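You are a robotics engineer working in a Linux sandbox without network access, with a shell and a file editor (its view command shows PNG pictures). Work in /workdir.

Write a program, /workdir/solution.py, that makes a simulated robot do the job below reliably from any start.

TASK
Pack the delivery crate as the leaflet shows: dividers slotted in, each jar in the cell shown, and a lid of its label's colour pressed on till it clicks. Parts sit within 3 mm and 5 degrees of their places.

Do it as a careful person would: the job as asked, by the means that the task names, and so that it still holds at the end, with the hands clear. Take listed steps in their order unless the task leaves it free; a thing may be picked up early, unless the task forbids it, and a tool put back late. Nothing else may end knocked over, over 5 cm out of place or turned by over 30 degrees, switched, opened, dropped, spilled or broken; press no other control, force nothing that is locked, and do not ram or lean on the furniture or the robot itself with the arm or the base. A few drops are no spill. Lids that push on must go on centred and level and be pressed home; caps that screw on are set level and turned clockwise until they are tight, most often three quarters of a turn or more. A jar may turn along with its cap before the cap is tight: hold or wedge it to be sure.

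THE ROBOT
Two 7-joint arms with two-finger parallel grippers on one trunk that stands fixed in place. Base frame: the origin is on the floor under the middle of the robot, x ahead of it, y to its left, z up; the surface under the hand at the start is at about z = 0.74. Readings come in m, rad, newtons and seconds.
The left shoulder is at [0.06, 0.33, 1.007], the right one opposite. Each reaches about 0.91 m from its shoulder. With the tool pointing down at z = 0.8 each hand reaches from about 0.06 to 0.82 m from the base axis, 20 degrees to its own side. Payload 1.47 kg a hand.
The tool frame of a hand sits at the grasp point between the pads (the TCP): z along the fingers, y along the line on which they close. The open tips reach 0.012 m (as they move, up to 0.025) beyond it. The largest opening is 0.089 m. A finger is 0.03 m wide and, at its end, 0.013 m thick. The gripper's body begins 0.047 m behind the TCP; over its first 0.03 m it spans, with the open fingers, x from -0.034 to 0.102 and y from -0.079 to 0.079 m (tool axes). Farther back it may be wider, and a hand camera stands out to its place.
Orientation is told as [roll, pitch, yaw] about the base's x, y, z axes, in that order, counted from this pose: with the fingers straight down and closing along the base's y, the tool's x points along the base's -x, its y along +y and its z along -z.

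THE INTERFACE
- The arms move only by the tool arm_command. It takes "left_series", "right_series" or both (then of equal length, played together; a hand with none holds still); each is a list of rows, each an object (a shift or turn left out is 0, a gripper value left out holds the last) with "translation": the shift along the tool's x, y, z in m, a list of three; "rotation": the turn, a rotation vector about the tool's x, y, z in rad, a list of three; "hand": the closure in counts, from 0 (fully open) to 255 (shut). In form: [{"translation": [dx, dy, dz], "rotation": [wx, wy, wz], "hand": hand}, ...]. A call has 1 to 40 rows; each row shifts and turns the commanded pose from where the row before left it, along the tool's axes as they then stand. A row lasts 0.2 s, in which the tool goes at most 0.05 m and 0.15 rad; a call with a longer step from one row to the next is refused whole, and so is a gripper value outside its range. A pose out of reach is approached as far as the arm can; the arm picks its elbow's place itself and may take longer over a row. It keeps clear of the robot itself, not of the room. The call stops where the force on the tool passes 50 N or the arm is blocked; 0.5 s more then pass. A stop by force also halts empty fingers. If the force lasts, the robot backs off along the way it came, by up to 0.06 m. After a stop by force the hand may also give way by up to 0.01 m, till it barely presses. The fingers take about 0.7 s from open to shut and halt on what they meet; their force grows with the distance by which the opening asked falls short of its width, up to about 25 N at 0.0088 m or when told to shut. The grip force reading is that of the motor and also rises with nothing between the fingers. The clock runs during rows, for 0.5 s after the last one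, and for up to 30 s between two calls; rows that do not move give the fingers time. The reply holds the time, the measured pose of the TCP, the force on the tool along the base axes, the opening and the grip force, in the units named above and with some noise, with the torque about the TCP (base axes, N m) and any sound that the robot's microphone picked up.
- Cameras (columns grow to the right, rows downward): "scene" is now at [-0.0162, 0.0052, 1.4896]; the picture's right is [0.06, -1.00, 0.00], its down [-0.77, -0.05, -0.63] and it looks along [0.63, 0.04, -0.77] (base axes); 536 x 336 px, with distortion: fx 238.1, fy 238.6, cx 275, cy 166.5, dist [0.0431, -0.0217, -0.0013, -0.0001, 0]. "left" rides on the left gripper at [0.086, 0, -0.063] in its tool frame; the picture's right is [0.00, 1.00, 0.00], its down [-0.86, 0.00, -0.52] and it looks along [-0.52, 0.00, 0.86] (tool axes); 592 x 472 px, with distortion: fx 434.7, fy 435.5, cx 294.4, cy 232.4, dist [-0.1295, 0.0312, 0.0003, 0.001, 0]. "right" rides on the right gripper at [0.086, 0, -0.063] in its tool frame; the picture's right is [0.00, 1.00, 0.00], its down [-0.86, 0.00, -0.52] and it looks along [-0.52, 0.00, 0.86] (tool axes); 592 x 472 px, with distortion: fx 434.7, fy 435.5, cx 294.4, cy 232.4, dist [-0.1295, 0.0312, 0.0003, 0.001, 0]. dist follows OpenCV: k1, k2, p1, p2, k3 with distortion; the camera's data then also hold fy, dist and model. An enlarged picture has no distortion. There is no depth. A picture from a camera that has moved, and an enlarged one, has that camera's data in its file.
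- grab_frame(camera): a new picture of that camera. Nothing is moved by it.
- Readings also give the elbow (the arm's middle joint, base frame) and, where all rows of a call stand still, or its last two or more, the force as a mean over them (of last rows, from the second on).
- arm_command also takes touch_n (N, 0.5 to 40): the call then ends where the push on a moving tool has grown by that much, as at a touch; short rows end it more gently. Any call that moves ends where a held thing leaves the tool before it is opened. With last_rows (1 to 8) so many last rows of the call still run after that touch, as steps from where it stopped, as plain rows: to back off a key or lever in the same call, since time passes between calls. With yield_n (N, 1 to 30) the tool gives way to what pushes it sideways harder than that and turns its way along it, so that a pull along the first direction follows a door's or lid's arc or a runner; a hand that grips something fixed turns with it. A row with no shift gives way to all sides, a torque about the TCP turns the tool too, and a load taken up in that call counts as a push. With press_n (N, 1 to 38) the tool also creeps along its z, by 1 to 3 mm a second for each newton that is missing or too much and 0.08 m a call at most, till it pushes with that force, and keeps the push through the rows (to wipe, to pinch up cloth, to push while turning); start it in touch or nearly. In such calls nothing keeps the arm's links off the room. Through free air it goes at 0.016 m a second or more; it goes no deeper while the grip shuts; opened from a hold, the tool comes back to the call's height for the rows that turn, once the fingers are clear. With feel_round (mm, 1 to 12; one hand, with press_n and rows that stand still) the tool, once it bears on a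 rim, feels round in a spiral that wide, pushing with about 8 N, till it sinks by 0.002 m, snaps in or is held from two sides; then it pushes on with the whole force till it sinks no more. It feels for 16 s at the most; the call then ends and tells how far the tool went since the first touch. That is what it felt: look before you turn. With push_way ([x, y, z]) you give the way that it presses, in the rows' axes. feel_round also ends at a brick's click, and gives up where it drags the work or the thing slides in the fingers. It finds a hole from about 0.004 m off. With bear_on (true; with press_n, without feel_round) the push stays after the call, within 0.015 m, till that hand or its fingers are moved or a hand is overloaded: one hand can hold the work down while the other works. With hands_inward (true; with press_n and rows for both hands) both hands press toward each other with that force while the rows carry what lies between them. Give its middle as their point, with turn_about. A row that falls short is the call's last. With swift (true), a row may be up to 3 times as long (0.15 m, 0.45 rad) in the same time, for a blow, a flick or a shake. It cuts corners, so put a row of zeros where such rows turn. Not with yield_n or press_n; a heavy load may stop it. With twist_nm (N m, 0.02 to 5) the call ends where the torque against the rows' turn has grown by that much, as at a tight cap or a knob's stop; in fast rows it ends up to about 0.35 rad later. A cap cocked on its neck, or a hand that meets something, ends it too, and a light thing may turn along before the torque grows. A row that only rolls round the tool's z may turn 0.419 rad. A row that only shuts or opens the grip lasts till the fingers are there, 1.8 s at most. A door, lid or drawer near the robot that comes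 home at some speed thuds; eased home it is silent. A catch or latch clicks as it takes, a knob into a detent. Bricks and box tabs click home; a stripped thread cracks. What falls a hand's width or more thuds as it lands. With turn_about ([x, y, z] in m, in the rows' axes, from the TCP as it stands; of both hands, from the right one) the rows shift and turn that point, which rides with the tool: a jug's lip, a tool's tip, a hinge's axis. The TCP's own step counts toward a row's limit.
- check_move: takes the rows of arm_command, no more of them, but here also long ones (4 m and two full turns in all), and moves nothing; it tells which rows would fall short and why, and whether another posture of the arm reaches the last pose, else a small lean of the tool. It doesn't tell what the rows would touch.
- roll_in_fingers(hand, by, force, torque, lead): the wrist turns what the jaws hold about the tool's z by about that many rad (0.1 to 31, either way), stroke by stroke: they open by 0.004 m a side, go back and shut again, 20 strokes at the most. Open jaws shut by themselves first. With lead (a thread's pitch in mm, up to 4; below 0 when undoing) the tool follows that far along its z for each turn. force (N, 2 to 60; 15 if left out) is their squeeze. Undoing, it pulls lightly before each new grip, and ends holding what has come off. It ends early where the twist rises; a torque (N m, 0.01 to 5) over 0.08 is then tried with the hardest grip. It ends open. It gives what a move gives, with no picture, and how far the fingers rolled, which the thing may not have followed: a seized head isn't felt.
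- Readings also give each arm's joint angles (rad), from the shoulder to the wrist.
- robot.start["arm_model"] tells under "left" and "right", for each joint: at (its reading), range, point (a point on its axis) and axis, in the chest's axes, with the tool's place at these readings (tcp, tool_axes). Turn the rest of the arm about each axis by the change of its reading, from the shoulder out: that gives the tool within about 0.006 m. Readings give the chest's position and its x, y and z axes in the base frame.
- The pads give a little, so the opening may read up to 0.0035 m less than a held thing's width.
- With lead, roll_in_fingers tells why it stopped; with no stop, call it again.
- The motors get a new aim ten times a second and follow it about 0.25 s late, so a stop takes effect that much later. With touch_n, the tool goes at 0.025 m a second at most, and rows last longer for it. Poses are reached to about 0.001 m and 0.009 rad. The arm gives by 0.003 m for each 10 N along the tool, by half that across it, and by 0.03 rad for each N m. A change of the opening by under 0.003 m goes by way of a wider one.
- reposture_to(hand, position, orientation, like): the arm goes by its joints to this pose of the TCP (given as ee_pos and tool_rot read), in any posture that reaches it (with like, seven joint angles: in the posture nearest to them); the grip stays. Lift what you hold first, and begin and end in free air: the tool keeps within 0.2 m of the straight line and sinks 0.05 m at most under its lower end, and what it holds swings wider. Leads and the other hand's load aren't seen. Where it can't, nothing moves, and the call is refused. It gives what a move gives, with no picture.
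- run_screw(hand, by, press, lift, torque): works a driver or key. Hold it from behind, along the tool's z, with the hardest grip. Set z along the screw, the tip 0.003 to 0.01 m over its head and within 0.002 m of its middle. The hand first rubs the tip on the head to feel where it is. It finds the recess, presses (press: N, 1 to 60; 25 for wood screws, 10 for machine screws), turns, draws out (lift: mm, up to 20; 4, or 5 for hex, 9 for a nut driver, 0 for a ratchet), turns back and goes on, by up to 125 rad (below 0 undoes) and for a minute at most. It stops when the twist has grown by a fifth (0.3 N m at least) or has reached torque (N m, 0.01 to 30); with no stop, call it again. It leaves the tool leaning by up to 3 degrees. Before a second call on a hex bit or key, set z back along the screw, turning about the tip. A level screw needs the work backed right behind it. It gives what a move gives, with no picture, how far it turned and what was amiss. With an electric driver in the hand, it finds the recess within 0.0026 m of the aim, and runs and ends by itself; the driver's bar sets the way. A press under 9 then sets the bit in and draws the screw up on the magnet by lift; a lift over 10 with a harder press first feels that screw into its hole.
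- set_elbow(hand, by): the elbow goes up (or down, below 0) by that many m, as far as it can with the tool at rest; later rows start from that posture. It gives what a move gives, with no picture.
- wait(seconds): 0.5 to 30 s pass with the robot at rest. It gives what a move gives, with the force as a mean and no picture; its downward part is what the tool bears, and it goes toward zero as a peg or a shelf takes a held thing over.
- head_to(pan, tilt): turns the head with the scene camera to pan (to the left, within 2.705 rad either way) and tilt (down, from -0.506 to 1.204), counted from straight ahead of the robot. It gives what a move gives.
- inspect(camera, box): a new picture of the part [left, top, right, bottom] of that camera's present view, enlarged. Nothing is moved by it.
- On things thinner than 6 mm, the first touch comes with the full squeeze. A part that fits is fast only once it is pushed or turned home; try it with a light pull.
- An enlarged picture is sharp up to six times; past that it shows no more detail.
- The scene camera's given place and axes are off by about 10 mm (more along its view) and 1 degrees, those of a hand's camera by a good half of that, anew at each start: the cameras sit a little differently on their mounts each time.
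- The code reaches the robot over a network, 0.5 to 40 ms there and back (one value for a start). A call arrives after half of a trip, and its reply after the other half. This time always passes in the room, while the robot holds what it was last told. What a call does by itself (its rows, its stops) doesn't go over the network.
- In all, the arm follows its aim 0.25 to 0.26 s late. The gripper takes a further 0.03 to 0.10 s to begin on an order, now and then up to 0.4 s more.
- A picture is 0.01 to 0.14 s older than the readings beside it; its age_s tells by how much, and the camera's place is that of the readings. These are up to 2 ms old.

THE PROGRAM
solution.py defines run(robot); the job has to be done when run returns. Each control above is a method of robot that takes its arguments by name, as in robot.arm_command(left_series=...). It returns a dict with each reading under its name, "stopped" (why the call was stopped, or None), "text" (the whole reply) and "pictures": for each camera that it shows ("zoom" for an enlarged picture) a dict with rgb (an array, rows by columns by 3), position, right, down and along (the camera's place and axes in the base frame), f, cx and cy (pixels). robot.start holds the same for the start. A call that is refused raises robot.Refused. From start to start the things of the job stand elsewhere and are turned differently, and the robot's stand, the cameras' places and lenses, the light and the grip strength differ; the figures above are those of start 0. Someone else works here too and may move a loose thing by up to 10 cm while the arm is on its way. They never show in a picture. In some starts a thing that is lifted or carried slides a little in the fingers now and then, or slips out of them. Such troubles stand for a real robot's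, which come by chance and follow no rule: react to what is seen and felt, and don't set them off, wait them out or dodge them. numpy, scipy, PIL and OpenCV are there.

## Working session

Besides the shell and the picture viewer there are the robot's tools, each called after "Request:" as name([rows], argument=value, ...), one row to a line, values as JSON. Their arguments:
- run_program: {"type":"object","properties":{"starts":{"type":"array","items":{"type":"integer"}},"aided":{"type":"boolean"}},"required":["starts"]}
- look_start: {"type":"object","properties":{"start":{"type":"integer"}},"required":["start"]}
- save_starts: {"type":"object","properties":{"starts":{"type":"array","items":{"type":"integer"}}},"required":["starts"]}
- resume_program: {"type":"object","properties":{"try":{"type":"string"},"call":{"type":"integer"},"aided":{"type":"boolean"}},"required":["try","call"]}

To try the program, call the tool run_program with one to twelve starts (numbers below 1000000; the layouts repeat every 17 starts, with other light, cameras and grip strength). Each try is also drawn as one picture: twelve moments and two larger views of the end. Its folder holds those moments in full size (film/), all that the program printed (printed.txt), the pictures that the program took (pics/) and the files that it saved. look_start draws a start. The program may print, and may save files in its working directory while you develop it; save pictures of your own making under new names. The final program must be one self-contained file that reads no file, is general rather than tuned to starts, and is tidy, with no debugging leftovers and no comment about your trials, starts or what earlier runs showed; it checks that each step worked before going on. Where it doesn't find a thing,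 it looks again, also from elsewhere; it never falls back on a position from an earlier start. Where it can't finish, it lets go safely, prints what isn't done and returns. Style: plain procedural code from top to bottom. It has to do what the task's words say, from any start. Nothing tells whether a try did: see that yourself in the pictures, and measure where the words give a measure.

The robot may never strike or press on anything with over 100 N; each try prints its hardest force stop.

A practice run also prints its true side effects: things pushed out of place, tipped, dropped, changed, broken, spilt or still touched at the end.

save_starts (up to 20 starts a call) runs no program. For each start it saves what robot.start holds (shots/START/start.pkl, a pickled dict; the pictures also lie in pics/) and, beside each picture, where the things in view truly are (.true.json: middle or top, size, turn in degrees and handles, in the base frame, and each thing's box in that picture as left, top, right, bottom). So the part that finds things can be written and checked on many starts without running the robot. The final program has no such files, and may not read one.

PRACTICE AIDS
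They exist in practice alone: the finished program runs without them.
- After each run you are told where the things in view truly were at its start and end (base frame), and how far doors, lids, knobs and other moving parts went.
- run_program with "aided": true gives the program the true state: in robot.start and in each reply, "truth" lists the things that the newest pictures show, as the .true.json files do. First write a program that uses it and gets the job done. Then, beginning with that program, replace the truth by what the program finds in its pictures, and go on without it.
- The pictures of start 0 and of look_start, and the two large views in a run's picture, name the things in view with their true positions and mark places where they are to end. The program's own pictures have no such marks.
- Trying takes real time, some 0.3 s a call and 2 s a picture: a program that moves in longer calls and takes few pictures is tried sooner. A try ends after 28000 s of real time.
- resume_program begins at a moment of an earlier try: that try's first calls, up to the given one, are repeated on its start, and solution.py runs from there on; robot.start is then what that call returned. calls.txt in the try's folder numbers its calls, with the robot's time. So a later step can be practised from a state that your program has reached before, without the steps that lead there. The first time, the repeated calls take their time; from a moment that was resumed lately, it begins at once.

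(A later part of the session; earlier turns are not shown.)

```bash
cd /workdir && cat src/45_plan.py src/50_motion.py
```

```text
# ---------------------------------------------------------------- choosing poses for the hands

def rim_points(length, width, z, corner=0.0):
    corners = [(-length / 2, -width / 2, z), (length / 2, -width / 2, z), (length / 2, width / 2, z), (-length / 2, width / 2, z)]
    points = np.vstack([line(a, b, UP, 0.005, 0)[:, :3] for a, b in zip(corners, corners[1:] + corners)])
    inner = np.array([length / 2 - corner, width / 2 - corner, z])
    core = np.clip(points, -inner, inner)
    return core + corner * unit(points - core)


def round_points(radius, high):
    rings = [(radius, z) for z in np.linspace(0, high, int(high / 0.012) + 2)] + [(radius / 2, 0), (radius / 2, high)]
    return np.vstack([arc(r, z, 0, 2 * np.pi, 0, 0, int(1200 * r))[:, :3] for r, z in rings])


def divider_kind(length, tips):
    boxes = functools.partial(divider_boxes, length)
    return {"boxes": boxes, "points": points_in(boxes(np.eye(4)), 0.009), "shape": divider_shape(length),
            "size": (length, THICK, HIGH), "tips": tips, "lean": 45}


def round_kind(radius, high, shape, tips, lean):
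    return {"boxes": functools.partial(round_boxes, radius, high), "points": round_points(radius, high), "shape": shape,
            "size": (2 * radius, 2 * radius, high), "tips": tips, "lean": lean}


# For each kind of thing: the boxes that may hide what is behind it, and points on it that the hands keep clear of.
# For the parts also: their shape in pictures, their size, the height of the finger tips above their foot,
# and how far the hand may lean while putting them in place.
KINDS = {
    "long divider": divider_kind(LONG, 0.016),
    "short divider": divider_kind(SHORT, 0.018),
    "jar": round_kind(JAR_R, JAR_H, band_shape, 0.048, 15),
    "lid": round_kind(LID_R, LID_H, lid_shape, 0.002, 20),
    "crate": {"boxes": crate_boxes,
              "points": np.vstack([rim_points(CRATE_L - inset, CRATE_W - inset, z)
                                   for inset in (0, 2 * (WALL + LINER)) for z in (CRATE_H / 2, CRATE_H)])},
    "tray": {"boxes": lambda pose: [],
             "points": np.vstack([rim_points(TRAY_L - inset, TRAY_W - inset, TRAY_H, 0.015) for inset in (0, 0.012)])},
    "rack": {"boxes": lambda pose: [], "points": points_in(rack_boxes(np.eye(4)), 0.011)},
    "leaflet": {"boxes": leaflet_boxes, "points": points_in(leaflet_boxes(np.eye(4)), 0.012)},
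}


def obstacles(near, skip):
    """Points on the known things round a pose, and where the fingers have met something."""
    points = [apply(thing["pose"], KINDS[thing["kind"]]["points"]) for thing in known["things"] if thing is not skip]
    points = np.vstack(points + known["felt"])
    return points[np.linalg.norm(points[:, :2] - near[:2, 3], axis=1) < 0.35]


def clearance(tool, points, width, shut=None):
    """How far a hand stays from the nearest of the points, up to ROOM; below zero if it meets them or the table."""
    near, least = apply(inverse(tool), points), ROOM
    near = near[(np.abs(near[:, :2]) < 0.115).all(1)]
    for k, (pose, half) in enumerate(hand_boxes(np.eye(4), width, shut=shut)):
        # The finger tips come down gently and may graze what a part rests on.
        middle = pose[:3, 3] - UP * (0.002 if k >= 4 else 0)
        if apply(tool, middle)[2] - np.abs(tool[2, :3]) @ half < TABLE + (0 if k >= 4 else ROOM):
            return -1.0
        beyond = np.abs(near - middle) - half
        least = np.min(np.linalg.norm(beyond.clip(0), axis=1) + beyond.max(1).clip(None, 0), initial=least)
    return least


def tool_at(place, yaw, lean=0.0):
    """A tool pose. Its camera lies opposite to the yaw's heading; a lean tips the fingers towards the camera."""
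    return frame(place, rot(UP * yaw) @ DOWN @ rot((0, lean, 0)))


def tip_and_yaw(hand, tool):
    """A tool's turn, split into the tipping of its axis and the yaw that the wrist has wound up."""
    axis = np.cross(-UP, tool[:3, 2])
    tip = unit(axis) * tipping(tool)
    middle = SIDE[hand] * 160 * DEG
    return tip, middle + wrap(yaw_of(rot(-tip) @ tool[:3, :3] @ DOWN) - middle)


def tipping(tool):
    """The angle between a tool's axis and straight down."""
    return np.pi - tilt_of(tool)


def stretch(hand, tool):
    """How far the arm's wrist is from its shoulder with the tool at a pose."""
    way = apply(tool, (0, 0, -0.247)) - SHOULDER[hand]
    along = way @ tool[:3, 2]
    return np.hypot(along, np.sqrt(way @ way - along ** 2) - 0.076)


def best_tool(hand, options, thing, width, shut=None, rise=RISE, yaw=None):
    """Of (cost, tool) options, the one that is cheap, clear of other things and in reach, also when raised.

    Returns its merit and the tool; the tool is None if no option will do.
    """
    points, best = obstacles(options[0][1], thing), (-np.inf, None)
    for cost, tool in options:
        wound = tip_and_yaw(hand, tool)[1]
        reach = max(stretch(hand, shifted(tool, UP * up)) for up in (0, rise))
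        cost += 0.003 * reach + 0.0004 * abs(wound - (SIDE[hand] * 135 * DEG if yaw is None else yaw))
        if ROOM - cost > best[0] and 0.25 < reach < 0.638 and abs(SIDE[hand] * wound - 160 * DEG) < 135 * DEG:
            room = clearance(tool, points, width, shut)
            if room > 0.001 and room - cost > best[0]:
                best = (room - cost, tool)
    return best


def to_take(width):
    """The fingers' opening for going round a thing of this width."""
    return max(width + 0.012, 0.022)


def to_leave(width):
    """The fingers' opening for drawing off it."""
    return max(width + 0.009, 0.016)


def turns_of(kind):
    """The turns about its own z that leave a part as it is."""
    return np.arange(0, 360, 7.5 if kind in ROUND else 180) * DEG


def stance(kind, pose):
    """How a part lies: "standing", "upside down" or "lying", a frame under it whose z points up through it, and
    its size along that frame's axes."""
    length, thick, high = KINDS[kind]["size"]
    pose = upright(pose) if tilt_of(pose) < 6 * DEG else pose
    rising = pose[2, :3]
    if abs(rising[2]) > (np.cos(50 * DEG) if kind in ROUND else abs(rising[1])):
        name, x, z, size = "standing" if rising[2] > 0 else "upside down", (1, 0, 0), UP * np.sign(rising[2]), (length, thick, high)
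    elif kind in ROUND:
        name, x, z, size = "lying", UP, unit(rising * (1, 1, 0)), (high, thick, length)
    else:
        name, x, z, size = "lying", (1, 0, 0), unit(rising * (0, 1, 0)), (length, high, thick)
    return name, pose @ frame(UP * high / 2 - z * size[2] / 2, np.c_[x, np.cross(z, x), z]), size


def grasps(kind, pose, lean, anyhow=False):
    """The (cost, tool) options that would grip a part at a pose.

    A part that does not stand is taken near an end, which leaves room for the other hand.
    With anyhow, a divider may also be taken at other places and less deeply.
    """
    name, base, (length, width, high) = stance(kind, pose)
    tips = 0.001 + high / 10 if name == "lying" else KINDS[kind]["tips"]
    end, options = max(length / 2 - 0.023, 0), []
    for turn in (0, np.pi) if name == "lying" else turns_of(kind):
        if kind in DIVIDERS and name != "standing":
            places = [(0, np.array((s * end, 0, 0))) for s in (-1, 1)]
        elif name == "lying":
            places = [(0, np.array((-end, 0, 0)))]
        else:
            places = [(0, heading(turn) * (0.033 if kind == "short divider" else -min(0.008, 0.025 * np.sin(lean))))]
        if anyhow and kind in DIVIDERS:
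            others = (0.085, end, end + 0.016) if kind == "long divider" else (end, end + 0.016)
            places += [(0.005, np.array((s * x, 0, 0))) for x in others for s in (-1, 1)]
            places += [(cost + 0.002, place + UP * 0.012) for cost, place in places if name != "lying"]
        for cost, place in places:
            tool = base @ tool_at(place + UP * (tips + 0.015 * np.sin(lean)), turn, lean) @ frame(-UP * finger_reach(width))
            options.append((cost + 0.008 * tipping(tool), tool))
    return options


def choose_grasp(thing, goal=None):
    """The merit, hand and tool pose of the best grasp with which the thing can also be put at the goal."""
    kind, best = thing["kind"], (-np.inf, None, None)
    name, _, (_, width, _) = stance(kind, thing["pose"])
    if goal is not None and name != "standing":
        return best
    for lean in np.arange(0, 61 if goal is None else KINDS[kind]["lean"] + 1, 5) * DEG:
        taking = grasps(kind, thing["pose"], lean, goal is None)
        for hand in SIDE:
            merit, tool = best_tool(hand, taking, thing, to_take(width), width)
            if goal is not None and merit + ROOM > best[0]:
                merit += best_tool(hand, grasps(kind, goal, lean), thing, to_leave(width), width, goal_rise(goal))[0]
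            elif goal is not None:
                continue
            if merit > best[0]:
                best = (merit, hand, tool)
    return best


def goal_rise(goal):
    """How far above a goal the thing for it is carried."""
    return max(TABLE + RISE - goal[2, 3], 0.04)


def choose_placing(goal):
    """The tool pose that sets the held thing at a goal, turned as suits the hand; None if there is none."""
    hand, thing, hold, width = (known["held"][key] for key in ("hand", "thing", "hold", "width"))
    options = [(0, goal @ flat(0, 0, 0, turn) @ inverse(hold)) for turn in turns_of(thing["kind"])]
    if tipping(options[0][1]) > 70 * DEG:
        return None
    return best_tool(hand, options, thing, to_leave(width), width, goal_rise(goal), tip_and_yaw(hand, tool_of(hand))[1])[1]


def choose_meeting():
    """The poses at which the holding hand offers its part in the air and the other hand takes it as if it stood."""
    giver, thing, hold, width = (known["held"][key] for key in ("hand", "thing", "hold", "width"))
    kind, standing = thing["kind"], frame(UP * 2 * TABLE)
    giving, middle = standing @ inverse(hold), standing @ frame(UP * KINDS[kind]["size"][2] / 2)
    points = points_in(hand_boxes(giving, to_take(width), shut=width), 0.008)
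    across, best = KINDS[kind]["size"][1], (-np.inf, None, None)
    for lean in (0, 10 * DEG, 20 * DEG):
        for cost, taking in grasps(kind, standing, lean)[::3 if kind in ROUND else 1]:
            room = clearance(taking, points, to_take(across) + 0.006, across)
            # The hands come from their own sides, and the pair may be rolled about the line between them.
            between = unit(apply(giving, -UP * 0.5) - apply(taking, -UP * 0.5)) * SIDE[giver]
            aside = unit(np.cross(between, (0.6, 0.7, 0.4)))
            facing = inverse(frame(middle[:3, 3], np.c_[aside, between, np.cross(aside, between)]))
            for roll in np.arange(0, 360 if room > 0.002 else 0, 15) * DEG:
                tools = [frame(MEETING, rot((0, roll, 0))) @ facing @ tool for tool in (giving, taking)]
                merit = room - cost + sum(best_tool(hand, [(0.01 * tipping(tool), tool)], thing, width, rise=0)[0]
                                          for hand, tool in zip((giver, OTHER[giver]), tools))
                if merit > best[0]:
                    best = (merit, *tools)
    return best[1:]


def choose_pusher(thing, way, far):
    """The hand and tool pose that would push a part along a way with the side of the shut finger tips; or None."""
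    own = apply(thing["pose"], KINDS[thing["kind"]]["points"])
    middle, low, top = own.mean(0), own[:, 2].min(), own[:, 2].max()
    in_line = own[np.abs((own - middle) @ np.cross(UP, way)) < 0.018]
    last = in_line[(in_line @ way).argmin()]
    behind = middle + way * ((last - middle) @ way - 0.021)
    ahead, options = obstacles(thing["pose"], thing), []
    for z, (turn, lean) in itertools.product(np.linspace(low + 0.003, top - 0.0025, 5), ((np.pi, 0), (0, 0), (0, 0.25), (0, 0.5))):
        tool = tool_at((*behind[:2], z + 0.015 * np.sin(lean)), np.arctan2(way[1], way[0]) + turn, lean) @ frame(-UP * finger_reach(0))
        if z < low + 0.035 and all(clearance(shifted(tool, way * step), ahead, 0) > 0.001 for step in np.arange(0.02, far + 0.02, 0.02)):
            options.append((0.02 * lean + 0.3 * (z - low), tool))
    if not options:
        return None
    (_, tool), hand = max(((best_tool(hand, options, None, 0), hand) for hand in SIDE), key=lambda option: option[0][0])
    return None if tool is None else (hand, tool)


def choose_shove(thing):
    """The way, distance, hand and tool pose of a push that brings a part to where it can be gripped, or else into the open."""
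    pose, own = thing["pose"], apply(thing["pose"], KINDS[thing["kind"]]["points"])
    others = obstacles(pose, thing)
    others, outline = others[others[:, 2] > own[:, 2].min() + 0.002, :2], spatial.KDTree(own[:, :2])

    def crowding(shift, within):
        return np.exp(-(outline.query(others - shift[:2], distance_upper_bound=3 * within)[0] / within) ** 2).sum()

    ways = [heading(yaw_of(pose) + turn * DEG) for turn in range(0, 360, 15 if thing["kind"] in ROUND else 90)]
    ways.sort(key=lambda way: crowding(0.025 * way, 0.015))
    fallback = None
    try:
        for far in (0.015, 0.03, 0.05, 0.07, 0.1, 0.13):
            ways = [way for way in ways if crowding(far * way, 0.004) < 1.2 * crowding(0 * way, 0.004) + 2 and (own + far * way)[:, 0].mean() > 0.42]
            for way in ways[:8]:
                thing["pose"] = pose
                pusher = choose_pusher(thing, way, far + 0.01)
                if pusher is not None:
                    thing["pose"] = shifted(pose, far * way)
                    if choose_grasp(thing)[1] is not None:
                        return way, far + 0.01, *pusher
                    if far <= 0.05 and (fallback is None or far > fallback[1]):
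                        fallback = (way, far, *pusher)
    finally:
        thing["pose"] = pose
    if fallback is None:
        raise Trouble(f"there is no way to grip the {thing['kind']}")
    return fallback


def viewpoint(hand, target, yaw, lean, distance):
    """A tool pose whose camera has the target in the part of its picture that the fingers leave free."""
    tool = tool_at((0, 0, 0), SIDE[hand] * yaw * DEG, lean * DEG)
    return shifted(tool, target - apply(tool, CAMERA_AT + distance * np.array([-np.sin(24 * DEG), 0, np.cos(24 * DEG)])))


def choose_viewpoint(hand, thing, yaw):
    """A tool pose from which the hand's camera sees a thing aslant, with as little as may be in the way."""
    target = thing["pose"][:3, 3] + UP * (ROUND[thing["kind"]]["seen"] if thing["kind"] in ROUND else HIGH)
    blockers, options = solids(thing["pose"], thing), []
    for turn, (lean, distance, cost) in itertools.product(range(30, 300, 15), ((-12, 0.25, 0), (0, 0.25, 0.002), (62, 0.31, 0.004))):
        tool = viewpoint(hand, target, turn, lean, distance)
        eye = apply(tool, CAMERA_AT)
        near = target + [JAR_R * heading(np.arctan2(*(eye - target)[1::-1]) + aside) - UP * 0.005 for aside in (-0.9, 0, 0.9)]
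        options.append((cost + 0.006 * hidden(near, eye, blockers).mean(), tool))
    return best_tool(hand, options, None, WIDE_OPEN, rise=0, yaw=yaw)[1]


# ---------------------------------------------------------------- moving

def tool_of(hand):
    return tool_in(known["reading"], hand)


def rows_along(hand, poses, step=0.04):
    """The rows that lead from pose to pose in straight lines."""
    rows = []
    for a, b in zip(poses, poses[1:]):
        (tip_a, yaw_a), (tip_b, yaw_b) = tip_and_yaw(hand, a), tip_and_yaw(hand, b)
        turn = np.hypot(np.linalg.norm(tip_b - tip_a), yaw_b - yaw_a)
        count = int(max(np.linalg.norm(b[:3, 3] - a[:3, 3]) / step, turn / 0.135)) + 1
        last = a
        for share in np.arange(1, count + 1) / count:
            now = frame(a[:3, 3] + share * (b[:3, 3] - a[:3, 3]),
                        rot(tip_a + share * (tip_b - tip_a)) @ rot(UP * (yaw_a + share * (yaw_b - yaw_a))) @ DOWN)
            change = inverse(last) @ now
            rows.append({"translation": change[:3, 3].tolist(), "rotation": rotvec(change[:3, :3]).tolist()})
            last = now
    return rows


def rows_by(hand, shift, step):
    """The rows of a straight shift, given in the base's axes."""
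    count = int(np.linalg.norm(shift) / step) + 1
    return [{"translation": (np.asarray(shift) @ tool_of(hand)[:3, :3] / count).tolist()} for _ in range(count)]


def rest(count):
    return [{} for _ in range(count)]


def take_reading(reading):
    """Notes a reply and returns why its call stopped, or None. Raises Trouble if the held thing is gone."""
    known["reading"] = reading
    known["heard"] += str(reading.get("heard", ""))
    if known["held"]:
        hand, thing = known["held"]["hand"], known["held"]["thing"]
        if reading[hand + "_width"] < 0.5 * known["held"]["width"] or "left the tool" in (reading["stopped"] or ""):
            log('SLIP', thing["kind"], six(held_pose()), st(hand))  #dev
            thing.update(pose=flat(*held_pose()[:2, 3], TABLE), astray=True)
            known["held"] = None
            raise Trouble("it slipped out of the fingers")
    return reading["stopped"]


def holds(hand):
    return known["held"] is not None and known["held"]["hand"] == hand


def held_pose():
    return tool_of(known["held"]["hand"]) @ known["held"]["hold"]


def play(robot, hand, rows, **options):
    for first in range(0, len(rows), 40):
        stopped = take_reading(robot.arm_command(**{hand + "_series": rows[first:first + 40]}, **options))
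        if stopped:
            return stopped
    return None


def move(robot, hand, *poses, step=0.04):
    """Goes through free air to the last of the poses."""
    def arrived():
        miss = inverse(tool_of(hand)) @ poses[-1]
        return np.linalg.norm(miss[:3, 3]) < 0.003 and np.linalg.norm(rotvec(miss[:3, :3])) < 0.03

    stopped = play(robot, hand, rows_along(hand, (tool_of(hand),) + poses, step) + rest(3))
    if not stopped and not arrived():
        stopped = play(robot, hand, rest(4))
    for raise_elbow in (False, True):
        if not stopped and not arrived():
            log('  short', diff(tool_of(hand), poses[-1]), known["reading"][hand + "_joint angles"])  #dev
            if raise_elbow:
                take_reading(robot.set_elbow(hand=hand, by=0.2))
            stopped = play(robot, hand, rows_along(hand, (tool_of(hand), poses[-1]), step / 2) + rest(4))
    if stopped or not arrived():
        raise Stuck(f"the {hand} arm did not arrive")


def reposture(robot, hand, tool, like):
    offset = known["offset"][hand]
    angles = Rotation.from_matrix(rot(-offset[3:]) @ tool[:3, :3] @ DOWN).as_euler("xyz")
    try:
        take_reading(robot.reposture_to(hand=hand, position=(tool[:3, 3] - offset[:3]).tolist(),
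                                        orientation=angles.tolist(), like=list(like)))
    except robot.Refused:
        log('  refused')  #dev
        move(robot, hand, tool)


def settle(robot, hand, goal, near=0.0005, tries=4):
    """Brings the tool, which is in free air and close by, as near to a pose as the arm's smallest steps allow."""
    aim = goal
    for _ in range(tries):
        reposture(robot, hand, aim, known["reading"][hand + "_joint angles"])
        miss = tool_of(hand) @ inverse(goal)
        turn = rotvec(miss[:3, :3])
        if apart(tool_of(hand), goal) < near and abs(turn[2]) < 6 * near:
            return
        aim = frame(goal[:3, 3], rot(-0.5 * turn) @ aim[:3, :3])


def feel_to(robot, hand, place, force, step):
    """Goes gently to a place, and tells whether it touched something on the way."""
    return bool(play(robot, hand, rows_by(hand, place - tool_of(hand)[:3, 3], step) + rest(1), touch_n=force))


def lower(robot, hand, z, force, step):
    """Goes gently straight down to a height, and tells whether it touched something on the way."""
    place = tool_of(hand)[:3, 3]
    return place[2] > z and feel_to(robot, hand, np.r_[place[:2], z], force, step)


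def lift(robot, hand, by):
    """Raises the tool, gently at first."""
    start = min(by, 0.03)
    if play(robot, hand, rows_by(hand, UP * start, 0.006) + rows_by(hand, UP * (by - start), 0.025) + rest(1)):
        raise Trouble(f"the {hand} hand caught on something")


def set_opening(robot, hand, width):
    counts = np.interp(width, [0, 0.012, 0.026, 0.047, 0.068, WIDE_OPEN], [255, 220, 180, 120, 60, 0])
    play(robot, hand, [{"hand": int(counts)}] + rest(2))
    return known["reading"][hand + "_width"]


def look(robot, camera, window=None):
    if window is None:
        picture = robot.grab_frame(camera=camera)["pictures"][camera]
    else:
        picture = robot.inspect(camera=camera, box=[int(side) for side in window])["pictures"]["zoom"]
    return make_view(picture, camera, known["reading"])


def zoom(robot, low, high):
    """The scene camera's enlarged picture of a box in the room."""
    pixels = project(known["scene"], np.array(list(itertools.product(*zip(low, high)))))
    return look(robot, "scene", np.r_[np.maximum(pixels.min(0), 0), np.minimum(pixels.max(0), known["scene"]["rgb"].shape[1::-1])])


def park_pose(hand):
    """A place out of the other hand's way and out of the scene camera's view; with a load, over the table."""
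    return tool_at((0.47, SIDE[hand] * 0.43, 0.93) if holds(hand) else (0.30, SIDE[hand] * 0.52, 1.05), SIDE[hand] * 90 * DEG)


def travel(robot, hand, goal):
    """Goes to a pose over the tops of all things, and only straight out and back near the leaflet."""
    if apart(goal, park_pose(hand)) > 0.02:
        park(robot, OTHER[hand])
    start = tool_of(hand)
    way = [shifted(pose, (0.62 - pose[0, 3], 0, max(0, 0.93 - pose[2, 3]))) for pose in (start, goal) if pose[0, 3] > 0.7]
    move(robot, hand, *way, goal)


def park(robot, *hands):
    """Takes hands to their parking places, where an arm that has wound itself up gets its elbow up again."""
    for hand in hands:
        pose = frame(park_pose(hand)[:3, 3], (tool_of(hand) if holds(hand) else park_pose(hand))[:3, :3])
        stuck = False
        if apart(tool_of(hand), pose) > 0.02:
            try:
                travel(robot, hand, pose)
            except Stuck:
                stuck = True
                play(robot, hand, rows_by(hand, UP * max(1.0 - tool_of(hand)[2, 3], 0), 0.02))
        joints = np.array(known["reading"][hand + "_joint angles"])
        if stuck or joints[5] < 0 or (not holds(hand) and np.abs(joints - ELBOW_UP).max() > 0.8):
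            reposture(robot, hand, shifted(pose, UP * max(1.0 - pose[2, 3], 0)), ELBOW_UP)
```

```bash
cd /workdir && cat src/60_track.py src/62_stray.py src/65_survey.py
```

```text
# ---------------------------------------------------------------- keeping track of things
# A thing is a dict with its kind and pose, its colour if it has one, and its place in the crate once it is packed.
# A part that has fallen or is not where it was is marked as astray.

def things_of(*kinds):
    return [thing for thing in known["things"] if thing["kind"] in kinds]


def loose(kind, colour=None):
    return [thing for thing in things_of(kind) if thing.get("colour") == colour and "place" not in thing]


def is_held(thing):
    return known["held"] is not None and known["held"]["thing"] is thing


def boxes_of(thing):
    return [] if thing.get("astray") else KINDS[thing["kind"]]["boxes"](held_pose() if is_held(thing) else thing["pose"])


def solids(near, skip=None):
    """The boxes of the known things round a pose, which may hide what is there."""
    return [one for thing in known["things"] if thing is not skip and (near is None or is_held(thing) or apart(thing["pose"], near) < 0.2)
            for one in boxes_of(thing)]


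def move_crate(pose):
    """Notes the crate's new pose; what is packed goes with it."""
    change = pose @ inverse(known["crate"]["pose"])
    for thing in known["things"]:
        if thing is known["crate"] or "place" in thing:
            thing["pose"] = change @ thing["pose"]


def refit_crate(views):
    """Follows a small shift of the crate; the views must show it about where it was."""
    crate = known["crate"]
    pose, shares = follow(views, "wood", crate_shape, crate["pose"], ON_TABLE, solids(crate["pose"], crate),
                          around(crate["pose"], 0.012, 0.002), 1.5)
    log('  crate', diff(pose, crate["pose"])[[0, 1, 5]], np.array(shares))  #dev
    if max(shares) < 0.55:
        raise Trouble("the crate is not where it was")
    move_crate(pose)


def seek_crate(view):
    """Finds the crate again, wherever it has been moved."""
    try:
        refit_crate([view])
    except Trouble:
        pose, before = find_crate(view)[0], known["crate"]["pose"]
        move_crate(pose @ flat(0, 0, 0, 0 if pose[:3, 0] @ before[:3, 0] > 0 else np.pi))
        log('  CRATE NOW', six(known["crate"]["pose"]))  #dev
        refit_crate([view])


def refit_trays(views):
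    """Measures the trays' rims more finely where the views show enough of them."""
    for tray in things_of("tray"):
        pose, shares = refit(views, "glass", tray_shape, tray["pose"], ON_TABLE, solids(None), (8, 4, 2, 1.5))
        if max(shares) > 0.5:
            log('  tray', diff(pose, tray["pose"])[[0, 1, 5]], np.array(shares))  #dev
            tray["pose"] = pose


def refit_thing(views, thing, search=0.012):
    """Measures a standing part; the views must show it about where it was."""
    kind, pose, packed = thing["kind"], thing["pose"], "place" in thing
    name, shape, blockers = thing.get("colour", "any"), KINDS[kind]["shape"], solids(pose, thing)
    if kind in ROUND:
        if packed and kind == "jar":
            # In the crate's shade the shiny label loses its colour.
            name, shape = "glass", jar_shape
        tilt = 0.05 if kind == "lid" and not packed else 1e-4
        spread = [0.004, 0.004, 1e-4 if packed else 0.002, tilt, tilt, 1e-4]
    else:
        spread, search = [0.002, 0.002, 0.0002, 0.003, 0.004 if packed else 0.001, 0.01], 0.003
    pose, shares = follow(views, name, shape, pose, spread, blockers, around(pose, search, search / 14), 1.2 if name == "glass" else 2.5)
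    log('  thing', kind, diff(pose, thing["pose"]), np.array(shares), 'z %.1f' % (pose[2, 3] * 1e3))  #dev
    if max(shares) < (0.3 if kind == "jar" else 0.5 if kind == "lid" or views[0]["camera"] in SIDE else 0.72):
        raise Trouble(f"the {kind} is not where it was")
    thing["pose"] = pose


def refit_held(views):
    """Measures how the held thing sits in the fingers, between which it may have slid or swung."""
    held = known["held"]
    thing, tool = held["thing"], tool_of(held["hand"])
    pose, pads = tool @ held["hold"], tool @ frame(UP * 0.012)
    name, shape, blockers = thing.get("colour", "any"), KINDS[thing["kind"]]["shape"], solids(pose, thing)
    steps = np.arange(-0.014, 0.0141, 0.001)
    slid = [pads @ frame((x, 0, z), rot((0, turn, 0))) @ inverse(pads) @ pose
            for x in steps for z in steps for turn in np.arange(-20, 21, 2) * DEG]
    best = follow(views, name, shape, pose, [0.003, 0.0003, 0.003, 0.002, 0.03, 0.003], blockers, slid, 2.0, pads)
    log('  held', six(inverse(pose) @ best[0]), np.array(best[1]))  #dev
    if max(best[1]) < 0.3:
        raise Trouble(f"the {thing['kind']} cannot be made out in the fingers")
    held["hold"] = inverse(tool) @ best[0]


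def misplacement(thing):
    """How far a packed thing is from its place, and by what angle it is tilted or turned."""
    miss = inverse(known["crate"]["pose"] @ thing["place"]) @ thing["pose"]
    turn = 0 if thing["kind"] in ROUND else abs(wrap(yaw_of(miss), np.pi))
    return np.linalg.norm(miss[:3, 3]), max(tilt_of(miss), turn)


def note_rack(view):
    """Follows the rack and the dividers that stand in it; one that does not is astray."""
    rack = things_of("rack")[0]
    waiting = [thing for kind in DIVIDERS for thing in loose(kind) if not thing.get("astray")]
    if waiting:
        first = waiting[0]
        shape, others = KINDS[first["kind"]]["shape"], solids(first["pose"], first)
        if refit([view], "any", shape, first["pose"], ON_TABLE, others)[1][0] < 0.72:
            moves = [pose @ inverse(rack["pose"]) for pose in around(rack["pose"], 0.11, 0.002, np.arange(-6, 7, 3) * DEG)]
            scores = sum(match_scores([view], "any", KINDS[thing["kind"]]["shape"], thing["pose"], moves @ thing["pose"],
                                      solids(thing["pose"], thing), 1.0) for thing in waiting)
            log('  rack moved?', six(moves[scores.argmax()]), scores.max() / len(waiting))  #dev
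            if len(waiting) > 1 and scores.max() > 0.5 * len(waiting):
                for thing in waiting + [rack]:
                    thing["pose"] = moves[scores.argmax()] @ thing["pose"]
    for thing in waiting:
        try:
            refit_thing([view], thing)
        except Trouble:
            thing["astray"] = True


def note_round(views):
    """Notes the loose jars and lids that the views show standing, in place of those known before."""
    before = [thing for thing in things_of(*ROUND) if "place" not in thing and not thing.get("astray")]
    known["things"] = [thing for thing in known["things"] if not any(thing is old for old in before)]
    crate = known["crate"]["pose"]
    blockers = solids(None) + [box(crate, (-CRATE_L / 2, -CRATE_W / 2, 0), (CRATE_L / 2, CRATE_W / 2, CRATE_FLOOR + 0.002))]
    for kind, least in (("lid", 0.7), ("jar", 0.35)):
        found = [entry for entry in find_round(views, kind, TABLE + TRAY_FLOOR / 2, blockers) if entry[0] > least]
        # One that is where it was comes before one that is new.
        found.sort(key=lambda entry: not any(apart(entry[2], old["pose"]) < 0.012 for old in before))
        for score, colour, pose in found:
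            same = [thing for thing in things_of(kind) if thing["colour"] == colour]
            log('  found', kind, colour, '%.2f' % score, six(pose)[:2], len(same))  #dev
            if len(same) < 2 and all(apart(pose, thing["pose"]) > 0.04 for thing in things_of(*ROUND) if not thing.get("astray")):
                known["things"].append({"kind": kind, "colour": colour, "pose": pose})


# ---------------------------------------------------------------- finding a part that has gone astray

def covered(view, boxes):
    """Which pixels the boxes cover."""
    mask, eye = np.zeros(view["rgb"].shape[:2], np.uint8), eye_of(view)
    for one in boxes:
        corners = points_in([one], 10)
        if apply(inverse(eye), corners)[:, 2].min() > 0.01:
            cv2.fillConvexPoly(mask, cv2.convexHull(project(view, corners).round().astype(np.int32)), 1)
    return cv2.dilate(mask, np.ones((5, 5))) > 0


def evidence(view, thing):
    """How much each pixel's colour speaks for a part being there, from -1 to 1. Where other things are, it says little."""
    colour = thing.get("colour")
    if colour is None:
        image = (channel(view, "board") - 0.25) / 0.2
    else:
        image = (channel(view, colour + " tint") - (0.12 if colour in ("red", "yellow") else 0.05)) / 0.03
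    image = image.clip(-1, 1)
    for other in known["things"]:
        if other is not thing:
            alike = other["kind"] in ("leaflet", "jar") or (other["kind"] != "crate" and other.get("colour") == colour)
            cover = covered(view, boxes_of(other))
            image[cover] = image[cover].clip(-0.3, 0.2 if alike else 1)
    image[covered(view, hands_in(view))] = 0
    return image


def stray_places(views, thing):
    """The places on the table where the views show a patch of a part's colour that no known thing accounts for."""
    places, face = [], np.prod(sorted(KINDS[thing["kind"]]["size"])[1:])
    for view in views:
        patches = cv2.morphologyEx((evidence(view, thing) > 0.5).astype(np.uint8), cv2.MORPH_OPEN, np.ones((3, 3)))
        _, _, stats, middles = cv2.connectedComponentsWithStats(cv2.morphologyEx(patches, cv2.MORPH_CLOSE, np.ones((7, 7))))
        for area, place in zip(stats[1:, 4], on_level(view, middles, TABLE + 0.03)[1:]):
            area = area * np.sum((place - eye_of(view)[:3, 3]) ** 2) / view["focal"].prod()
            if 0.06 * face < area < 1.5 * face and 0.33 < place[0] < 0.95 and abs(place[1]) < 0.68:
                places.append(flat(*place[:2], TABLE))
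    return places


def skin_of(kind):
    """Points on a part's coloured surface, counted from its middle, and their outward normals scaled by area."""
    length, _, high = KINDS[kind]["size"]
    if kind in DIVIDERS:
        grid = level_grid((0.007 - length / 2, 0.0035 - high / 2), (length / 2, high / 2), 0.007, 0)[:, ::2].reshape(-1, 3)
        faces = [(grid[:, [0, 2, 1]] + (0, s * THICK / 2, 0), (0, s * 0.014 * 0.007, 0)) for s in (-1, 1)]
        faces += [(grid[:int(length / 0.014 + 0.5)] * (1, 0, 0) + s * UP * high / 2, s * UP * 0.014 * THICK) for s in (-1, 1)]
    else:
        ring = arc(1, 0, 0, 2 * np.pi, 0, 0, 21)[1:, :3]
        levels, deep = (np.linspace(BAND_LOW, BAND_HIGH, 9)[1::2], 0.0075) if kind == "jar" else ([LID_H / 2], LID_H)
        faces = [(ring * length / 2 + UP * (z - high / 2), ring * deep * length * np.pi / 20) for z in levels]
        if kind == "lid":
            faces += [(ring * LID_R * share ** 0.5 + s * UP * high / 2, s * UP * np.pi * LID_R ** 2 / 40)
                      for share in (0.25, 0.75) for s in (-1, 1)]
    return np.vstack([points for points, _ in faces]), np.vstack([np.broadcast_to(normal, points.shape) for points, normal in faces])


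def rough_pose(views, thing):
    """The pose, any way round, in which a part covers most of its colour: the best of a crowd of guesses that narrows down."""
    points, normals = skin_of(thing["kind"])
    images, chance = [evidence(view, thing) for view in views], np.random.default_rng(0)
    places = chance.uniform((-0.06, -0.06, 0), (0.06, 0.06, 0.1), (6000, 3)) + (*thing["pose"][:2, 3], TABLE)
    turns = Rotation.random(len(places), chance)
    for spread in np.geomspace(0.012, 0.0006, 14):
        axes, score = turns.as_matrix(), 0
        skin = points @ axes.transpose(0, 2, 1) + places[:, None]
        for view, image in zip(views, images):
            shown = (np.einsum("kij,ki->kj", axes, unit(eye_of(view)[:3, 3] - places)) @ normals.T).clip(0)
            pixels = project(view, skin)
            score += (shown * in_picture(view, pixels) * sample(cv2.GaussianBlur(image, (0, 0), 400 * spread), pixels)).sum(1)
        best = np.argsort(-score + (skin[..., 2].min(1) < TABLE - 0.004))[:100]
        chosen, stir = np.repeat(best, 12), spread * (np.arange(1200) % 12 > 0)[:, None]
        places = places[chosen] + stir * chance.normal(size=(1200, 3))
        turns = Rotation.from_rotvec(30 * stir * chance.normal(size=(1200, 3))) * turns[chosen]
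    return frame(places[0], turns[0].as_matrix()) @ frame(-UP * KINDS[thing["kind"]]["size"][2] / 2)


def find_stray(views, thing):
    """Measures a part that lies any way round near its last pose."""
    kind, rough = thing["kind"], rough_pose(views, thing)
    name, shape, blockers = thing.get("colour", "any"), KINDS[kind]["shape"], solids(rough, thing)
    middle = frame(UP * (ROUND[kind]["seen"] if kind in ROUND else HIGH / 2))
    tries = []
    for turn in (0, np.pi):
        pose = rough @ middle @ frame(axes=rot((turn, 0, 0))) @ inverse(middle)
        pose, shares = refit(views, name, shape, pose, [0.003] * 3 + [0.1] * 3, blockers, (8, 6, 4, 2, 1.5), pose @ middle)
        # Which end is up shows in a divider's notches, a jar's rim and a lid's hollow.
        if kind == "lid":
            sign = 0.35 if pose[2, 2] > 0 else match_scores(views, "wood", hollow_shape, pose, [pose], blockers, 2.0)[0]
        elif kind == "jar":
            sign = match_scores(views, "glass", jar_shape, pose, [pose], blockers, 1.2)[0]
        else:
            sign = np.mean(shares)
        log('  stray', kind, six(pose), np.array(shares), '%.2f' % sign)  #dev
        tries.append((sign, np.mean(shares), pose))
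    _, share, pose = max(tries, key=lambda one: one[0])
    points = apply(pose, KINDS[kind]["points"])
    inside = np.any([(np.abs(apply(inverse(at), points)) < half + 0.002).all(1) for at, half in solids(None, thing)], 0)
    if share < 0.4 or inside.mean() > 0.4:
        raise Trouble(f"the {kind} is not to be found")
    thing["pose"] = pose


# ---------------------------------------------------------------- looking round

def middle_zoom(robot, y=0.0):
    return zoom(robot, (0.33, y - 0.27, TABLE), (0.80, y + 0.27, TABLE + 0.04))


def side_zoom(robot, hand):
    return zoom(robot, (0.38, -SIDE[hand] * 0.06, TABLE), (0.95, SIDE[hand] * 0.65, TABLE + 0.06))


def close_zoom(robot, pose):
    return zoom(robot, pose[:3, 3] - (0.12, 0.165, 0), pose[:3, 3] + (0.1, 0.165, 0.12))


def crate_zoom(robot):
    return close_zoom(robot, known["crate"]["pose"])


def look_from(robot, hand, tool):
    """The picture of an empty hand's camera from a tool pose."""
    if known["reading"][hand + "_width"] < WIDE_OPEN - 0.005:
        set_opening(robot, hand, WIDE_OPEN)
    travel(robot, hand, tool)
    return look(robot, hand)


def measure_crate(robot, attempt):
    """Finds the crate and which way it faces, and sets the cameras right by looking at it from several sides."""
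    known['tag'] = 'zc'  #dev
    aside = (0, -0.12, 0.12)[attempt % 3]
    first = middle_zoom(robot, aside)
    crate, share = find_crate(first)
    if share < 0.6:
        raise Trouble("the crate is not in sight")
    views = []
    known['tag'] = 'cal'  #dev
    for hand in SIDE:
        for yaw, lean, distance, x, y in ((90, 0, 0.33, 0, 0.03), (180, 0, 0.28, 0.045, -0.03), (180, 0, 0.28, -0.045, 0.03),
                                          (270, 0, 0.33, 0, 0), (200, 30, 0.27, 0, 0)):
            tool = viewpoint(hand, crate[:3, 3] + (x, SIDE[hand] * y, CRATE_H), yaw, lean, distance)
            while stretch(hand, tool) > 0.635:
                tool = shifted(tool, (-0.007, SIDE[hand] * 0.007, 0))
            views.append(look_from(robot, hand, tool))
        park(robot, hand)
    known['tag'] = 'zc'  #dev
    views.append(middle_zoom(robot, aside))
    before, share = match_crate(first, crate, 0.012)
    if refit(views[-1:], "wood", crate_shape, before, [1e-4] * 6, reaches=(1.5,))[1][0] < 0.8 * share:
        raise Trouble("the crate was moved while it was being measured")
    crate, shares = calibrate(views, crate)
    log('cal', six(crate), np.array(shares))  #dev
    if np.median(shares) < 0.7:
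        raise Trouble("the cameras do not agree about the crate")
    known["crate"]["pose"] = max((crate, crate @ flat(0, 0, 0, np.pi)), key=lambda pose: dots_on_front(views, pose))
    log('dots', dots_on_front(views, crate), dots_on_front(views, crate @ flat(0, 0, 0, np.pi)))  #dev


def read_leaflet(robot, attempt):
    """Reads from the leaflet's plan which colour goes into which cell."""
    known['tag'] = 'zf'  #dev
    if attempt == 0:
        found = find_plan(zoom(robot, (0.80, -0.30, TABLE), (0.98, 0.26, 0.98)))
    else:
        hand = "right" if attempt % 2 else "left"
        found = find_plan(look_from(robot, hand, viewpoint(hand, np.array([0.86, 0.05 * attempt - 0.15, 0.78]), 170, 52, 0.33)))
        park(robot, hand)
    if found is None:
        raise Trouble("the leaflet's plan cannot be read")
    known["plan"] = found[0]
    known["things"].append({"kind": "leaflet", "pose": found[1]})
    log('plan', found[0], six(found[1]))  #dev


def find_dividers(robot, attempt):
    """Finds the four dividers in their rack."""
    known['tag'] = 'zc'  #dev
    rack, share = find_rack(middle_zoom(robot, known["crate"]["pose"][1, 3] + (0, -0.12, 0.12)[attempt % 3]))
    log('rack', six(rack), share)  #dev
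    if share < 0.5:
        raise Trouble("the dividers are not in sight")
    known["things"] += [{"kind": kind, "pose": pose} for kind, pose in rack_places(rack) + [("rack", rack)]]


def survey(robot, attempt):
    """Finds the crate, the trays and every loose part anew; with each attempt the hands look from other places."""
    park(robot, *SIDE)
    known['tag'] = 'zc'  #dev
    views = [middle_zoom(robot, known["crate"]["pose"][1, 3])]
    seek_crate(views[0])
    if known["held"]:
        return
    note_rack(views[0])
    known["things"] = [thing for thing in known["things"] if thing["kind"] != "tray"]
    for hand in SIDE:
        known['tag'] = 'zs'  #dev
        views.append(side_zoom(robot, hand))
        tray, share = find_tray(views[-1], hand)
        log('  tray', hand, six(tray), '%.2f' % share)  #dev
        if share > 0.4:
            known["things"].append({"kind": "tray", "pose": tray})
    known['tag'] = 'side'  #dev
    for hand in SIDE:
        for x, y, yaw, lean in (((0.52, 0.36, 90, 0), (0.70, 0.30, 90, 0)), ((0.50, 0.30, 180, 0), (0.76, 0.25, 170, 50)),
                                ((0.55, 0.25, 270, 0), (0.72, 0.05, 135, 40)))[attempt % 3]:
            views.append(look_from(robot, hand, viewpoint(hand, np.array([x, SIDE[hand] * y, 0.78]), yaw, lean, 0.36)))
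        park(robot, hand)
    note_round(views)
    refit_trays(views)
    for thing in known["things"]:
        if thing.get("astray"):
            # Where it was last counts as a place too, for it may be hidden there.
            places = [(apart(place, thing["pose"]), place) for place in stray_places(views, thing)] + [(0.12, thing["pose"])]
            log('  stray places', thing["kind"], *[six(place[1])[:2].round() for place in places])  #dev
            thing["pose"] = min(places, key=lambda entry: entry[0] + count_near(entry[1], known["sought"]))[1]


def examine(robot, hand, thing, yaw):
    """The picture of a standing thing from a hand's camera, which goes to a good place for it."""
    tool = choose_viewpoint(hand, thing, yaw)
    if tool is None:
        raise Trouble(f"the {thing['kind']} is out of reach")
    return look_from(robot, hand, tool)


def scrutinise(robot, thing):
    """Finds how a stray part lies, by looking at it from all sides that can be reached."""
    target = np.r_[thing["pose"][:2, 3], TABLE + 0.03]
    hand = "left" if target[1] > known["crate"]["pose"][1, 3] else "right"
    park(robot, *SIDE)
    known['tag'] = 'stray'  #dev
    views = [close_zoom(robot, flat(*target[:2], TABLE))]
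    for yaw in (45, 125, 205, 285):
        options = [(0.0001 * abs(lean) + 0.0001 * abs(turn), viewpoint(hand, target, yaw + turn, lean, 0.31))
                   for lean in (-8, 10, 35, 60) for turn in (0, -25, 25)]
        tool = best_tool(hand, options, None, WIDE_OPEN, rise=0)[1]
        if tool is not None:
            views.append(look_from(robot, hand, tool))
    refit_trays(views)
    known["sought"].append(thing["pose"])
    find_stray(views, thing)
    known["sought"].pop()
```

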